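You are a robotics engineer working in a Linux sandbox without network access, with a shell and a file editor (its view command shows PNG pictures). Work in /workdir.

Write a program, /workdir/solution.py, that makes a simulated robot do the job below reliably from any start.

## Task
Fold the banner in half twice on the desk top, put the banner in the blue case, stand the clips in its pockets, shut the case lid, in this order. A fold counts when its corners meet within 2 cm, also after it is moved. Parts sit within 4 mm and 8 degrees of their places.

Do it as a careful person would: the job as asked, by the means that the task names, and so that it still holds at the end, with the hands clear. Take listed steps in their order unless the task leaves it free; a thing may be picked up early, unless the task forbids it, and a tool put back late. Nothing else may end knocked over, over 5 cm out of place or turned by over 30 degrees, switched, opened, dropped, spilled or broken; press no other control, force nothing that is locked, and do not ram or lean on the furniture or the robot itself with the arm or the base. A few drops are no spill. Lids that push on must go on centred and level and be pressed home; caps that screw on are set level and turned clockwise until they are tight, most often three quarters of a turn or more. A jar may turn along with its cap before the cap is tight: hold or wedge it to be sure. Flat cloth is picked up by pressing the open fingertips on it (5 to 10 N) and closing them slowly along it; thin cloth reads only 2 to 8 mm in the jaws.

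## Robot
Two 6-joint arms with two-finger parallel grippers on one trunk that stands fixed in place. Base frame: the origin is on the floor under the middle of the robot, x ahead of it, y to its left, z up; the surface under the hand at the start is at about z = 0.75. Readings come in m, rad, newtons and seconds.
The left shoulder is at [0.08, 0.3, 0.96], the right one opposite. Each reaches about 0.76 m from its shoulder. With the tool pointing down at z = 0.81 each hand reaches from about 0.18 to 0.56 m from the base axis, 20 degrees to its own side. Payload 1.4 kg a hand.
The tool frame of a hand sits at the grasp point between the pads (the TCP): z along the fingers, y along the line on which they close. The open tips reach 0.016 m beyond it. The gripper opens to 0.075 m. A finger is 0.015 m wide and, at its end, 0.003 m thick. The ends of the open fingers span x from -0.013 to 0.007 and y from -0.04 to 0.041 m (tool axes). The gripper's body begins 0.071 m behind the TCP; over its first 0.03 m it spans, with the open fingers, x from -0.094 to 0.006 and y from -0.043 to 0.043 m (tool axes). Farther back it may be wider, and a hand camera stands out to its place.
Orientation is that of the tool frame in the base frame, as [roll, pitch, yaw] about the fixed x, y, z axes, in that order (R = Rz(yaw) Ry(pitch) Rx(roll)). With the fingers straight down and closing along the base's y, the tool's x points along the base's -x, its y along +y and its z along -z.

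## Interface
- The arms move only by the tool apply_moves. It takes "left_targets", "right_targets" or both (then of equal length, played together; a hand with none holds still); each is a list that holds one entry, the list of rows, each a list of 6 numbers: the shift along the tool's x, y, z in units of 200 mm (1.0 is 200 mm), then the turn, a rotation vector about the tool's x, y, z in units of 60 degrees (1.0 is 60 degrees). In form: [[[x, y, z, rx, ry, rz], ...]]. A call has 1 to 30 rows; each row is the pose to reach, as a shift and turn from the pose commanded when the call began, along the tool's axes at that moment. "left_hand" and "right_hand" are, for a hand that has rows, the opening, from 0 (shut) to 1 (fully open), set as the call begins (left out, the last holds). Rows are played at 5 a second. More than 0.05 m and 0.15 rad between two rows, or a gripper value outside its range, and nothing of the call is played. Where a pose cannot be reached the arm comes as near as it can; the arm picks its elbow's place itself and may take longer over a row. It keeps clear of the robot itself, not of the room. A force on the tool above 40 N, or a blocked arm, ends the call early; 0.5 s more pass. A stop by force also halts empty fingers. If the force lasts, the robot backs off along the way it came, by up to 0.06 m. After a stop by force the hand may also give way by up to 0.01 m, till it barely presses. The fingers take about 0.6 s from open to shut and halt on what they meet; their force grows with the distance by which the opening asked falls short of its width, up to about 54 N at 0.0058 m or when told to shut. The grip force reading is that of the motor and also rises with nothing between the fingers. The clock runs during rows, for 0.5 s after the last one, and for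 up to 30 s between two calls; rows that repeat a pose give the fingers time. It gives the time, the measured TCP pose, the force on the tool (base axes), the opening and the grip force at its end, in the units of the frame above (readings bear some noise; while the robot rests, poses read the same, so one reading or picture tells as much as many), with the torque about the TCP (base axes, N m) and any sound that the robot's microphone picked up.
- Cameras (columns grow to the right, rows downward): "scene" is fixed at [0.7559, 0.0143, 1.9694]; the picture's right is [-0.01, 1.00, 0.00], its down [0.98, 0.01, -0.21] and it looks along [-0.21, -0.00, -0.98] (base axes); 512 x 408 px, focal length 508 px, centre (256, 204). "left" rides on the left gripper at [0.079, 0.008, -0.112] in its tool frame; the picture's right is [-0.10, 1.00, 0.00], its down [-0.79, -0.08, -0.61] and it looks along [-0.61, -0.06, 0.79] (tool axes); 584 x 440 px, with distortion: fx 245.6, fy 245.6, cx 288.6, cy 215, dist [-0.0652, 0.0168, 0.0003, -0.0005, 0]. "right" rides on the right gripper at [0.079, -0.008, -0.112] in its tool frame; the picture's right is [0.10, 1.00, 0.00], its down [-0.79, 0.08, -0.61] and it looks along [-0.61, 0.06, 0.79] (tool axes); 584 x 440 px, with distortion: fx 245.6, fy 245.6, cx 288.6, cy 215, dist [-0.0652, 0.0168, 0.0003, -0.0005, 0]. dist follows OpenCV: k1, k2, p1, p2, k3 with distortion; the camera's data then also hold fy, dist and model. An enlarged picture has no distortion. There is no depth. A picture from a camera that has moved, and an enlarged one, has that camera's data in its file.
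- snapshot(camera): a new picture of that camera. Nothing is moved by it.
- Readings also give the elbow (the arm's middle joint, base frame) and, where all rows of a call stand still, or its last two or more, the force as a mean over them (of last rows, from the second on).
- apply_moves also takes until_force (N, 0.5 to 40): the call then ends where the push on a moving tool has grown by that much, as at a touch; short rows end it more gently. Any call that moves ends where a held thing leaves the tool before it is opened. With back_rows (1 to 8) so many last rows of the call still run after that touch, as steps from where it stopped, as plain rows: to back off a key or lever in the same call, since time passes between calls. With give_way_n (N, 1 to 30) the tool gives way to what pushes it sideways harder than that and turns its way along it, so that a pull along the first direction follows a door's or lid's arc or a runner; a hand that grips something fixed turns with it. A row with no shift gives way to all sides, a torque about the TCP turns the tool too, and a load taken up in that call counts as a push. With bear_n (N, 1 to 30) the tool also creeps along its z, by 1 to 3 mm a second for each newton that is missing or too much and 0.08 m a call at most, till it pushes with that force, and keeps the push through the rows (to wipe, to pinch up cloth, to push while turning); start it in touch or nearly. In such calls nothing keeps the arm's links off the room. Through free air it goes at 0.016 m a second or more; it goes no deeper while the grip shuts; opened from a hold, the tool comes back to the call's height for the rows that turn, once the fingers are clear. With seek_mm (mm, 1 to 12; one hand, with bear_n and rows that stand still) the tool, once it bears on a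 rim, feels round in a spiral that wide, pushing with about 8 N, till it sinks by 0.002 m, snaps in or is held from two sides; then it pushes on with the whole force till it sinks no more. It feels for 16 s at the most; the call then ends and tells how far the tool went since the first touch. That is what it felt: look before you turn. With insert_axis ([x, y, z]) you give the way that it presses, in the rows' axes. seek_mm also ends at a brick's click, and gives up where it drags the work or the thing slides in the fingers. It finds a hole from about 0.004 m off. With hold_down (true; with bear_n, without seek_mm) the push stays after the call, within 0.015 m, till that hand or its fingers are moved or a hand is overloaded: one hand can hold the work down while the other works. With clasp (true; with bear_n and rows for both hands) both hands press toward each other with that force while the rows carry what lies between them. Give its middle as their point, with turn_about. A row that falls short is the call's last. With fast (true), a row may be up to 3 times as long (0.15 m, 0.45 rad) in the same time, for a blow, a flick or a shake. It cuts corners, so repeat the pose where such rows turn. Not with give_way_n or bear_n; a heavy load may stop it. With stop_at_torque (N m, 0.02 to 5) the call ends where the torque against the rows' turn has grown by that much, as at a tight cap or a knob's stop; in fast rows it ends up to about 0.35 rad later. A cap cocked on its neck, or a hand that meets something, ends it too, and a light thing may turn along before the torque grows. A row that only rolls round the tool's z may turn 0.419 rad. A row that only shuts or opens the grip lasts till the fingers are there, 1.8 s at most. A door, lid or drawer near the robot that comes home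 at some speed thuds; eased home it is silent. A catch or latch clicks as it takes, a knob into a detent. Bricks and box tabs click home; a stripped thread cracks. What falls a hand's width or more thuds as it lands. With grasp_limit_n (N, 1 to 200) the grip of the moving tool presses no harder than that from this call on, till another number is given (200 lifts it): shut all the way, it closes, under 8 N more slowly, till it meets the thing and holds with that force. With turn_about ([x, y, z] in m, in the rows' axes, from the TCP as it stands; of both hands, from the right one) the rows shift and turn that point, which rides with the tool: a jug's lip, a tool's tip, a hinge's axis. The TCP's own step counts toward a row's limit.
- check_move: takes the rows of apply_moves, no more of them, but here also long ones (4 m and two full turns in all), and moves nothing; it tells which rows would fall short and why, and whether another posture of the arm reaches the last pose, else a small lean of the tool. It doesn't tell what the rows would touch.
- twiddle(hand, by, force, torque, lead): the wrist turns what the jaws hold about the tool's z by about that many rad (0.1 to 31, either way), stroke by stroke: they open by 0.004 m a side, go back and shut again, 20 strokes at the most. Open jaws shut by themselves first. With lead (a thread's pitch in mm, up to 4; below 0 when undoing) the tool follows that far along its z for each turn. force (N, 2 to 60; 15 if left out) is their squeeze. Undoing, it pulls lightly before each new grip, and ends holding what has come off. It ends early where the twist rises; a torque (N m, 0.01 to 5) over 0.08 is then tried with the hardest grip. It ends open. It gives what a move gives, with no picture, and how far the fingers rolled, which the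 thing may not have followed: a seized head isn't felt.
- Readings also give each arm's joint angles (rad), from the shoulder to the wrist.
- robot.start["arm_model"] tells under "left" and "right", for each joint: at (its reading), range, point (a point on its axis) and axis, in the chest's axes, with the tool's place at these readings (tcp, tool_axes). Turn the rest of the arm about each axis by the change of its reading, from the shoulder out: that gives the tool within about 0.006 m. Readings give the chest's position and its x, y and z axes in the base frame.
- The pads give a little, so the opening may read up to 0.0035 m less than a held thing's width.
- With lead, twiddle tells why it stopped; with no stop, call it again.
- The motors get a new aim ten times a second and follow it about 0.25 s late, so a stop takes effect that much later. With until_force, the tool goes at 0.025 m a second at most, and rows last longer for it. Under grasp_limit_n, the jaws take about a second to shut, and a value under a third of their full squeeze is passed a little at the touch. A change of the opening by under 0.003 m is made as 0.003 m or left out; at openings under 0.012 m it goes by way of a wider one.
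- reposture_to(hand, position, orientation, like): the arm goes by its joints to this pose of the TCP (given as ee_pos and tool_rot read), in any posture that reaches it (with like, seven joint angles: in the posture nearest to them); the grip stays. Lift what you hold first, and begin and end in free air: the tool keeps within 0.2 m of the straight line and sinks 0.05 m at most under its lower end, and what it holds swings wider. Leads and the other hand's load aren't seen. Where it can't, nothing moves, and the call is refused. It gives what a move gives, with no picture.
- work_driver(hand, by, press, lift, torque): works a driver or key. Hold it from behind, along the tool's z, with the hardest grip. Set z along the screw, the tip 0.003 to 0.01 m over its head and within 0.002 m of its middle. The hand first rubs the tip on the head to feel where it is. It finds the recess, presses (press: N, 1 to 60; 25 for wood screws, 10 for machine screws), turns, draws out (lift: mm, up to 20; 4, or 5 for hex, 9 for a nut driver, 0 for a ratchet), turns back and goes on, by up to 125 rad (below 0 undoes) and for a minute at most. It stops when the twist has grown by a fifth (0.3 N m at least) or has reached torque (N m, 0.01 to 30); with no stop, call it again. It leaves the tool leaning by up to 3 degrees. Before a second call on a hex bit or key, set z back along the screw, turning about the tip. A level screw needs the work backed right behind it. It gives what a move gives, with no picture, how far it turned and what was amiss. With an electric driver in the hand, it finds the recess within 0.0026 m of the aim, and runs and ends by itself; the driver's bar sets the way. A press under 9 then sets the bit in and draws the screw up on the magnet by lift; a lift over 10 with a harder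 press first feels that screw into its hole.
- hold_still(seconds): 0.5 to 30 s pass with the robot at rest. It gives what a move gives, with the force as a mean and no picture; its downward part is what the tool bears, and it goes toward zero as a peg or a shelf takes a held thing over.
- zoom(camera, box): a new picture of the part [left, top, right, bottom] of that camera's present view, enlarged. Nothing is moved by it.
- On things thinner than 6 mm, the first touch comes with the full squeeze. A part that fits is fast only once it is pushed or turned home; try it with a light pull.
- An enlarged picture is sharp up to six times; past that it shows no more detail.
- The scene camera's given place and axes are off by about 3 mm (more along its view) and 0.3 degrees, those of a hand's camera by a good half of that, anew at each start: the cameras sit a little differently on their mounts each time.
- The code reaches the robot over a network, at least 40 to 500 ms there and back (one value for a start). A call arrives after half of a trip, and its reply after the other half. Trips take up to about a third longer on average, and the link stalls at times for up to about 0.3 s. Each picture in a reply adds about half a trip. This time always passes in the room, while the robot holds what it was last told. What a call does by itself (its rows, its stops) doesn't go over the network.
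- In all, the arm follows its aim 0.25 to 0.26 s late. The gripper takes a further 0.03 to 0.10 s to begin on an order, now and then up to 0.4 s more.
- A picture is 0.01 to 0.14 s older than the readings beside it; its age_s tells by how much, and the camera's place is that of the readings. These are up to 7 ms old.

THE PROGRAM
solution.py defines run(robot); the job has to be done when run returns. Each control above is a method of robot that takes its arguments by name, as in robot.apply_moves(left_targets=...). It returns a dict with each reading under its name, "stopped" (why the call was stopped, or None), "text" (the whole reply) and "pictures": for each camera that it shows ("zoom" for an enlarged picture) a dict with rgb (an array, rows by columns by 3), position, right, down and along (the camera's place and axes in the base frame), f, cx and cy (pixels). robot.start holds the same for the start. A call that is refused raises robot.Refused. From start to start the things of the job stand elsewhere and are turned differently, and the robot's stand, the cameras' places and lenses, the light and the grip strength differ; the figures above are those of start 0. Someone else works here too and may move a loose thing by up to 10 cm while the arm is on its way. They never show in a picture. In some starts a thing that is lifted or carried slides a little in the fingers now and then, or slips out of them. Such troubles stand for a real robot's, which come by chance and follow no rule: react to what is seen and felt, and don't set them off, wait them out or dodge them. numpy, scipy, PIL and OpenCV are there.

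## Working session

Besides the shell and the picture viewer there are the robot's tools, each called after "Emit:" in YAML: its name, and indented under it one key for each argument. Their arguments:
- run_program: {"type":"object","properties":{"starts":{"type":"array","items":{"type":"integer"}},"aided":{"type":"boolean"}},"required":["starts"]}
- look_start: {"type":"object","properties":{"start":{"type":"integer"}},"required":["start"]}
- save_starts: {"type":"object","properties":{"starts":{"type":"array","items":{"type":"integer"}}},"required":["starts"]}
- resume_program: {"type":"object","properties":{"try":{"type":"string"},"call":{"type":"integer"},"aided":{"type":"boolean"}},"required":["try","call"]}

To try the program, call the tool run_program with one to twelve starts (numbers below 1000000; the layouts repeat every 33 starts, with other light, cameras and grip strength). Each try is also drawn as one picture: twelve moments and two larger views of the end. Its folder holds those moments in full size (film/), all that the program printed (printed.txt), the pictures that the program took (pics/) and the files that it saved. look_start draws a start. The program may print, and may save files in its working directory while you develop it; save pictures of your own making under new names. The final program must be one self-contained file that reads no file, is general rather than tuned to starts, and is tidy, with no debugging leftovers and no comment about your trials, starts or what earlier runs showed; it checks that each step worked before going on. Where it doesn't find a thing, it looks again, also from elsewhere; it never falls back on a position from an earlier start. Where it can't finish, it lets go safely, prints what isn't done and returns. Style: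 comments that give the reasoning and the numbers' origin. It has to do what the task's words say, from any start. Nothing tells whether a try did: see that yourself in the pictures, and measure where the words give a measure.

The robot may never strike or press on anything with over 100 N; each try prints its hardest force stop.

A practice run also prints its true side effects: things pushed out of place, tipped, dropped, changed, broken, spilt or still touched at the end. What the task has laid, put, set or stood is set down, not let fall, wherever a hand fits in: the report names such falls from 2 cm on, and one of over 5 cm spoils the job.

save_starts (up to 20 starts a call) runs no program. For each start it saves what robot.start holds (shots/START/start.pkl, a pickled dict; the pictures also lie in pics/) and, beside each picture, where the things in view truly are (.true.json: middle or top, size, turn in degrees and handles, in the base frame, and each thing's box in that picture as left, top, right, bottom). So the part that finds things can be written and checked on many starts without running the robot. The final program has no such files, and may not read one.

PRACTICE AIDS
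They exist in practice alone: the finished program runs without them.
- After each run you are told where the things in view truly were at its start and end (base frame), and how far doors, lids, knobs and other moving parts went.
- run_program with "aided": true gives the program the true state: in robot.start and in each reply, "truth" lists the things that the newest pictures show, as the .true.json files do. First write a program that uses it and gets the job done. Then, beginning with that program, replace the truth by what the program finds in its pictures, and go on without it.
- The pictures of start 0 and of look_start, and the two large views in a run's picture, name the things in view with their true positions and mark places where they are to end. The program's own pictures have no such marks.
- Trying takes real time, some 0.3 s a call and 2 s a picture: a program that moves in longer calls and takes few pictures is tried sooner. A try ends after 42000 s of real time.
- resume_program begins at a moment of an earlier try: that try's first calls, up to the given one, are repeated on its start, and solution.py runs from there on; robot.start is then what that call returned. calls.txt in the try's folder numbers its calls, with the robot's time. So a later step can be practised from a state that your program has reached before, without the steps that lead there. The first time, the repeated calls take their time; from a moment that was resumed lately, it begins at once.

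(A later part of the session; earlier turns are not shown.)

View /workdir/v/a.png

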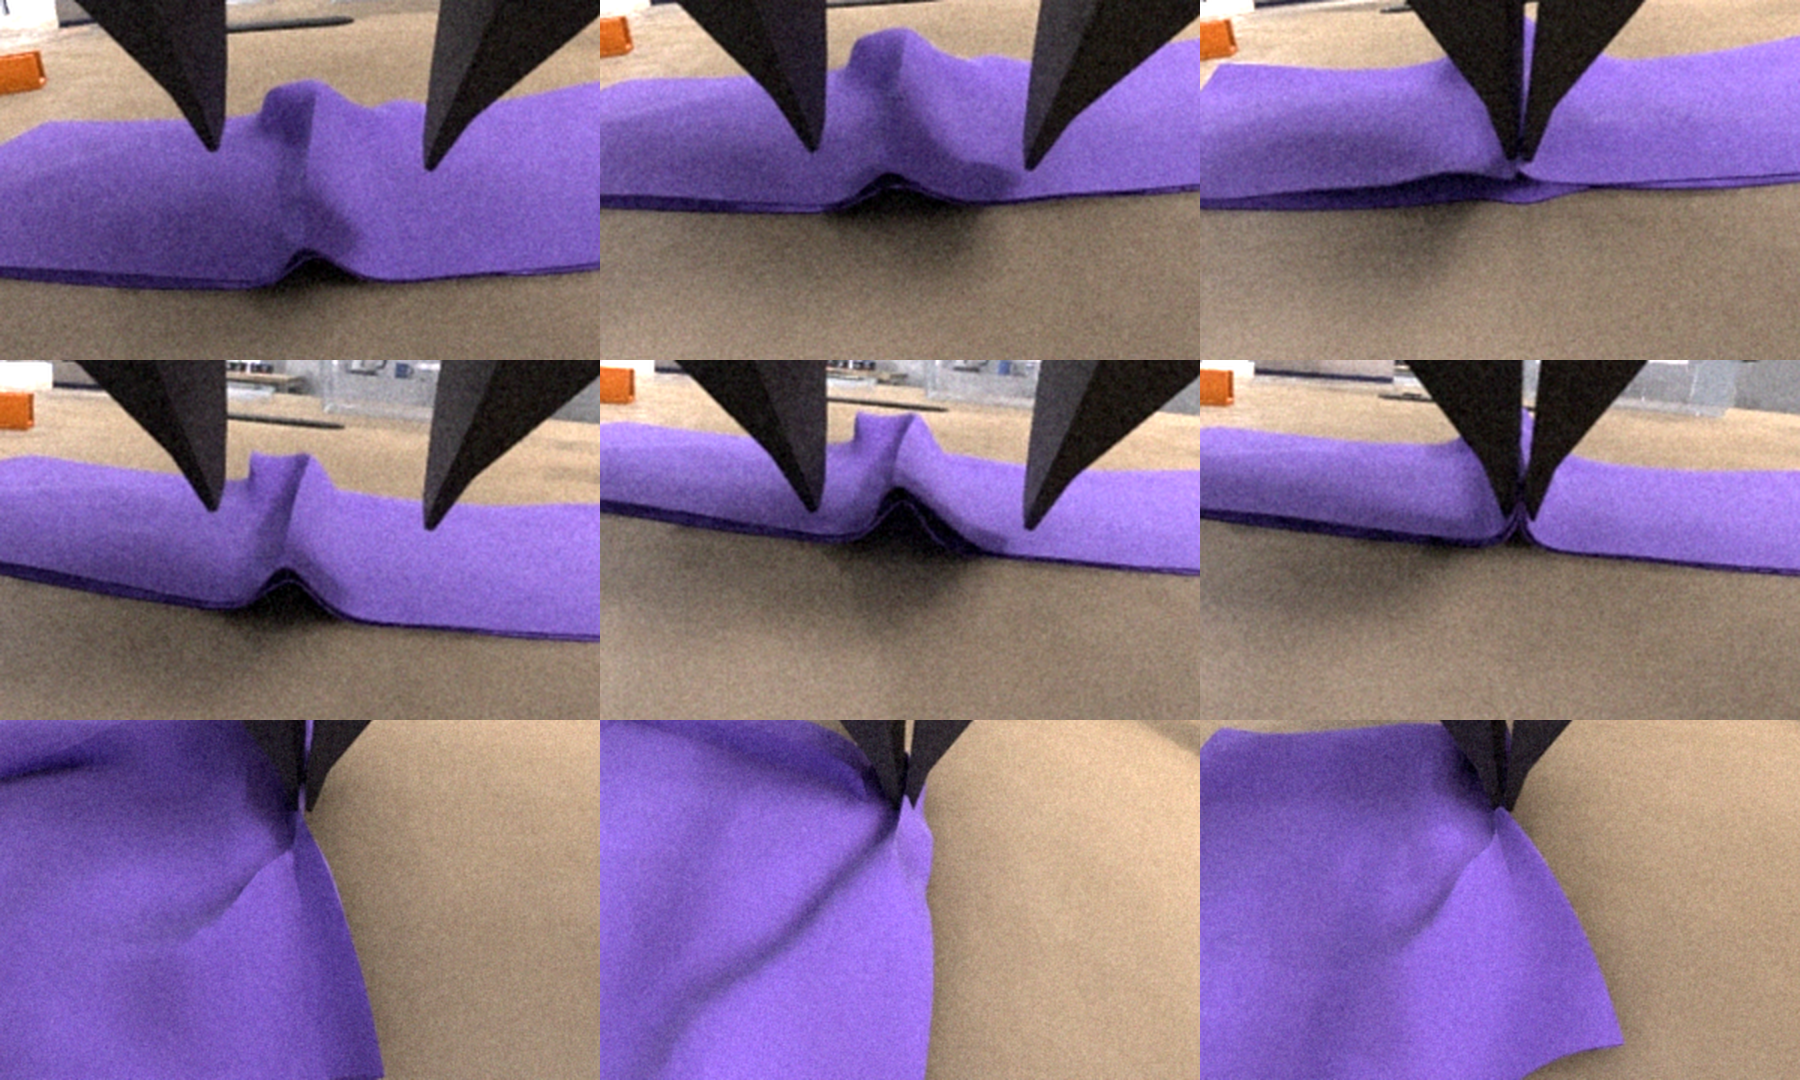

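```bash
cd /workdir; cat src/40_eyes.py src/48_crew.py
```

```text
# ---------------------------------------------------------------------------------------------
# Looking
# ---------------------------------------------------------------------------------------------

# Drawn back and aside, the hands hide least of the desk from the scene camera.
PARKED = {hand: (np.array([0.16, 0.5 * SIDE[hand], 1.0]), tool(0.9 * SIDE[hand])) for hand in HANDS}


class Eyes:
    """Takes pictures with the cameras' true places, and keeps track of the case."""

    def __init__(self, robot, arms):
        self.robot, self.arms = robot, arms
        self.overview = Camera(robot.start["pictures"]["scene"])
        self.scene_error = np.zeros(6)
        self.mount_error = {hand: np.zeros(6) for hand in HANDS}
        self.case = self.first_case = None

    def scene(self, points=None):
        """A picture of the scene camera, enlarged to just hold the given points."""
        if points is None:
            camera = Camera(self.robot.snapshot(camera="scene")["pictures"]["scene"])
        else:
            pixels, size = self.overview.pixels(points), np.array(self.overview.rgb.shape[1::-1])
            low = np.clip(np.floor(pixels.min(0)) - 3, 0, size - 20)
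            high = np.clip(np.ceil(pixels.max(0)) + 4, low + 20, size)
            camera = Camera(self.robot.zoom(camera="scene", box=[int(v) for v in (*low, *high)])["pictures"]["zoom"])
        camera = camera.moved(self.scene_error, self.overview.position)
        camera.hidden = self._behind_arms(camera, HANDS)
        return camera

    def from_hand(self, hand):
        arms = self.arms
        camera = Camera(self.robot.snapshot(camera=hand)["pictures"][hand])
        (read_at, read_axes), (point, axes) = arms.reading(hand), arms.pose(hand)
        camera = camera.moved(np.append(point - read_at, turn_between(read_axes, axes)), read_at)
        camera = camera.moved((self.mount_error[hand].reshape(2, 3) @ axes.T).ravel(), point)
        # The outline of fingers and gripper, traced in a picture and taken back into the tool's axes.
        mask = np.zeros(camera.rgb.shape[:2], np.uint8)
        finger = np.array([[0.007, 0, 0.017], [0.007, 0.004, 0.017], [-0.005, 0.016, -0.015], [-0.028, 0.06, -0.038],
                           [-0.045, 0.05, -0.055], [-0.045, 0, -0.04]]) + [0, arms.gap(hand) / 2, 0]
        body = np.array([[x, y, z] for x, z in ((-0.03, -0.038), (-0.06, -0.13)) for y in (-0.075, 0.075)])
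        for part in (finger, finger * [1, -1, 1], body):
            fill_hull(mask, camera.pixels(point + part @ axes.T))
        camera.hidden = cv2.dilate(mask, disc(3)) > 0
        return camera

    def _behind_arms(self, camera, hands):
        """The pixels that the arms may hide, from generous boxes round their links."""
        mask = np.zeros(camera.rgb.shape[:2], np.uint8)
        cube = box_corners([-1] * 3, [1] * 3)
        for hand in hands:
            point, axes = self.arms.pose(hand)
            links = [np.append(ARM_ROOT[hand], SHOULDER_Z), np.array(self.arms.state[hand + "_elbow"]),
                     point - axes @ (WRIST_TO_TCP + [0, 0, WRIST_LINK]), point - axes @ (WRIST_TO_TCP - [0, 0, 0.05])]
            for start, end, girth in zip(links, links[1:], (0.04, 0.04, 0.05)):
                fill_hull(mask, camera.pixels(np.vstack([start + girth * cube, end + girth * cube])))
            half = self.arms.gap(hand) / 2
            fingers = np.vstack([box_corners([-0.013, -half - 0.004, 0], [0.007, half + 0.004, TIP]),
                                 box_corners([-0.085, -0.06, -0.11], [0.006, 0.06, -0.06])])
            for part in (fingers, box_corners([0, -0.03, -0.16], [0.105, 0.03, -0.09])):
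                fill_hull(mask, camera.pixels(point + part @ axes.T))
        return mask > 0

    def find_case(self, camera):
        """Look for the open case all over the desk, and fit it in an enlarged picture. Returns whether it was found."""
        colour = blueness(camera.rgb)
        chart = Chart([0.1, -0.9], [0.8, 0.5], FRAME_TOP, 0.005)
        seen = camera.sample(np.where(camera.hidden, 0, colour - 0.5).astype(np.float32), chart.points)
        # From above it is a blue square with a grey frame round four pockets, and bare desk before and beside it.
        offsets = np.stack(np.meshgrid(*[np.arange(-0.22, 0.221, 0.005)] * 2, indexing="ij"), -1)
        yaws, scores = np.radians(np.arange(-36, 37, 6)), []
        for yaw in yaws:
            x, y = np.moveaxis(offsets @ yawed(yaw)[:2, :2], -1, 0)
            out = np.maximum(abs(x), abs(y)) - CASE_HALF
            pocket = (abs(x - POCKET_X) < POCKET_HALF[0]) & (np.abs(y[..., None] - POCKET_YS).min(-1) < POCKET_HALF[1])
            pattern = np.select([(out > 0.02) & (out < 0.05) & (x < 0), out > 0, pocket, x < DIVIDER_X[0]], [-1, 0, 2, -2], 1)
            scores.append(cv2.filter2D(seen, -1, pattern.astype(np.float32), borderType=cv2.BORDER_CONSTANT))
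        score, yaw = np.max(scores, 0), yaws[np.argmax(scores, 0)]
        peaks = np.argwhere(score == ndimage.maximum_filter(score, 9))
        peaks = sorted(map(tuple, peaks), key=lambda peak: -score[peak])[:6]
        # Other blue things look much the same at this coarse scale; the edges tell them apart.
        fits = [self._fit_case(camera, Case(*chart.points[peak][:2], yaw[peak]), (8, 5, 3)) for peak in peaks]
        if not self.check_case(max(fits, key=lambda fit: fit[1])[0]):
            return False
        self.first_case = self.first_case or self.case
        return True

    def check_case(self, *guesses):
        """Fit the case, which is light and may have been pushed, in an enlarged picture. Returns whether it fits."""
        camera = self.scene(guesses[0].point(box_corners([-0.18, -0.17, 0], [0.2, 0.17, 0.1])))
        camera.hidden |= covered(camera.rgb)
        case, match = max((self._fit_case(camera, guess, (12, 6, 3)) for guess in guesses), key=lambda fit: fit[1])
        log('case', mm(case.place), np.degrees([case.yaw, case.lid]).round(1), round(match, 2))
        if match > 0.5:
            self.case = case
        return match > 0.5

    @staticmethod
    def _fit_case(camera, guess, reaches):
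        numbers, _, match = fit_edges(lambda v: (Case(*v).solid(), camera), [*guess.place, guess.yaw, guess.lid],
                                      [0.03, 0.03, 0.2, 0.05], blueness(camera.rgb), reaches, camera.hidden)
        return Case(*numbers), match

    def register(self, camera, pivot, spread, reaches):
        """How a camera has to be shifted and turned to see the case where it stands."""
        solid = self.case.solid()
        return fit_edges(lambda change: (solid, camera.moved(change, pivot)), np.zeros(6), spread,
                         blueness(camera.rgb), reaches, camera.hidden)

    def case_from(self, hand, camera):
        """The case's origin and axes as they are to a hand, from its picture; None if the case isn't made out."""
        point, camera = self.arms.pose(hand)[0], copy(camera)
        camera.hidden = camera.hidden | covered(camera.rgb)
        change, _, match = self.register(camera, point, [0.006] * 3 + [0.02] * 3, (14, 8, 4, 3))
        log('  case from hand', mm(change[:3]), np.degrees(change[3:]).round(1), round(match, 2))
        # The hand truly is elsewhere by that change, so to the hand the case seems off the other way.
        back = turn(-change[3:])
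        origin = point + back @ (at(self.case.place, 0) - point - change[:3])
        return (origin, back @ yawed(self.case.yaw)) if match > 0.45 else None

    def desk(self, low, high):
        """An enlarged picture of a part of the desk."""
        return self.without_lid(self.scene(box_corners(at(low, 0), at(high, 0.03))))

    def without_lid(self, camera):
        """The picture with the lid masked, whose purple label and orange tab are like banner and clips."""
        mask = camera.hidden.astype(np.uint8)
        for length, half in ((LID_LENGTH, CASE_HALF), (TAB_END + 0.015, TAB_HALF + 0.015)):
            spots = product(np.linspace(0, length, 7), np.linspace(-half, half, 7), (-0.005, 0.005))
            points = np.array([self.case.on_lid(*spot) for spot in spots])
            in_view = (points - camera.position) @ camera.axes[:, 2] > 0.35 * np.linalg.norm(points - camera.position, axis=1)
            if in_view.any():
                fill_hull(mask, camera.pixels(points[in_view]))
        camera.hidden = mask > 0
        return camera

    def banner(self, camera=None):
        """The banner as it lies on the desk to the left of the case."""
        low, high = self.first_case.place + [-0.21, 0.1], self.first_case.place + [0.36, 0.84]
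        return BannerView(camera or self.desk(low, high), low, high)

    def banner_near(self, hand, place, height, reach=0.13):
        """The banner round a place, as that hand's camera shows it."""
        view = BannerView(self.without_lid(self.from_hand(hand)), place - reach, place + reach, height)
        dbg_near(view, hand)
        return view

    def clips(self, camera=None):
        """The clips on the desk to the left of the case."""
        low, high = self.first_case.place + [-0.2, 0.14], self.first_case.place + [0.42, 0.95]
        camera = camera or self.desk(low, high)
        clips = [fit_clip(camera, place, mask) for place, mask in orange_patches(camera) if ((low < place) & (place < high)).all()]
        log('clips', [(mm(c.place), round(np.degrees(c.yaw)), round(c.match, 2)) for c in clips])
        return [clip for clip in clips if clip.match > 0.25]

    def clips_at_case(self):
        """The pockets in which a clip is seated, and the other clips in the case and before it."""
        case = self.case
        camera = self.desk(*np.sort(case.point([[-0.18, -0.16, 0], [0.1, 0.16, 0]])[:, :2], 0))
        filled, astray = [], []
        for place, mask in orange_patches(camera):
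            y = case.local(at(place, 0))[1]
            pocket = min(POCKET_YS, key=lambda pocket: abs(pocket - y))
            if norm(place - case.point([POCKET_X, pocket, 0])[:2]) < 0.02 and seated_in(camera, at(case.place, 0), yawed(case.yaw), pocket):
                filled.append(pocket)
            elif abs(y) < 0.14:
                astray.append(fit_clip(camera, place, mask, CASE_FLOOR))
        log('clips at case', filled, [(mm(self.case.local(at(c.place, 0))[:2] - [POCKET_X, 0]), round(np.degrees(c.yaw)), round(c.match, 2)) for c in astray])
        return filled, astray
# ---------------------------------------------------------------------------------------------
# Getting about
# ---------------------------------------------------------------------------------------------

TRAVEL_HEIGHT = 0.14  # of the TCP, clear of the case's walls, the clips and the crumpled banner


def raised(pose, by):
    return pose[0] + UP * by, pose[1]


class Crew:
    """Arms and eyes together: what every step of the job builds on."""

    def __init__(self, arms, eyes):
        self.arms, self.eyes = arms, eyes

    @property
    def case(self):
        return self.eyes.case

    @property
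    def edge(self):
        """The desk's near edge, which the case stands a little way behind."""
        return self.eyes.first_case.place[0] - 0.175

    def route(self, hand, goal, height, pace):
        """Rows to a goal: up, round and down, drawn back toward the robot as far as the open lid requires."""
        start = self.arms.aim[hand]

        def aloft(pose, back):
            point = np.append(pose[0][:2], max(pose[0][2], DESK_Z + height))
            if back == 0:
                return within_reach(hand, (point, pose[1]), ELBOW_BENT)
            out = point[:2] - ARM_ROOT[hand]
            point[:2] -= unit(out) * np.clip(norm(out) - 0.28, 0, back)
            return upright(hand, point, yaw_of(pose[1]))

        def leg(a, b, speed, between=blend):
            count = int(np.ceil(stride(a, b) / (ROW_TIME * min(speed, pace)) - 0.01))
            return [within_reach(hand, between(a, b, step / count)) for step in range(1, count + 1)]

        best, most = None, -np.inf
        enough = min(0.035, *(self.case.clearance(hand, pose, walls=False) - 0.003 for pose in (start, goal)))
        for back in (0, 0.06, 0.12, 0.2, 0.3):
            corners = [start, aloft(start, 0), aloft(start, back), aloft(goal, back), aloft(goal, 0), goal]
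            # The arm trails its rows and so cuts corners, which matters most on the way up and down.
            rows = leg(*corners[0:2], 0.22) + leg(*corners[1:3], 0.3)
            rows += leg(*corners[2:4], 0.42, lambda a, b, share: swung(hand, a, b, share))
            rows += leg(*corners[3:5], 0.3) + leg(*corners[4:6], 0.18) + [within_reach(hand, goal)]
            room = min(self.case.clearance(hand, pose, walls=False) for pose in rows)
            if room > most:
                best, most = rows, room
            if room >= enough:
                break
        if most < 0.015: log('TIGHT ROUTE', hand, round(most, 3), round(enough, 3))
        return best

    def travel(self, goals, gaps=None, height=TRAVEL_HEIGHT, wait=0, pace=0.5):
        rows = {hand: self.route(hand, goal, height, pace) for hand, goal in goals.items()}
        return self.arms.play(self.in_turn(rows) if len(rows) == 2 else rows, gaps, wait)

    def in_turn(self, rows):
        """Both hands' rows, with one hand setting off later if the arms would otherwise meet on the way."""
        def room(rows):
            count = max(map(len, rows.values()))
            return min(between_arms({hand: poses[min(k, len(poses) - 1)] for hand, poses in rows.items()}) for k in range(count))

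        orders = [{**rows, hand: [self.arms.aim[hand]] * delay + rows[hand]} for delay in (0, 3, 6, 12, 24) for hand in HANDS]
        return max(orders, key=lambda order: round(min(room(order), ARM_ROOM + 0.01), 2))

    def park(self, hands=HANDS):
        """Draw the hands back; should that be stopped, they go one by one."""
        for group in [hands] + [[hand] for hand in 2 * tuple(hands)]:
            away = {hand: PARKED[hand] for hand in group if stride(self.arms.aim[hand], PARKED[hand]) > 0.01}
            if away:
                self.travel(away)
        for hand in hands:
            if stride(self.arms.aim[hand], PARKED[hand]) > 0.01:
                raise Trouble(f"the {hand} arm is blocked")
            self.arms.regain(hand)

    def other_views(self):
        """Pictures of the desk from the hands, for what the scene camera doesn't show. They start and end parked."""
        for hand, ys in (("left", (0.55, 0.25)), ("right", (-0.4, -0.1))):
            for y in ys:
                self.arms.go(hand, looking_pose(hand, at([0.25, y], 0.28), at([0.48, y], 0)), speed=0.3, wait=1)
                camera = self.eyes.from_hand(hand)
                self.arms.go(hand, PARKED[hand], speed=0.3)
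                yield camera

    def locate_case(self):
        """Find the case: where it was, else anywhere, else with the hands' cameras."""
        eyes = self.eyes
        if self.case and eyes.check_case(self.case):
            return
        if not (eyes.find_case(eyes.scene()) or any(map(eyes.find_case, self.other_views()))):
            raise Trouble("the open case is not to be seen")
```

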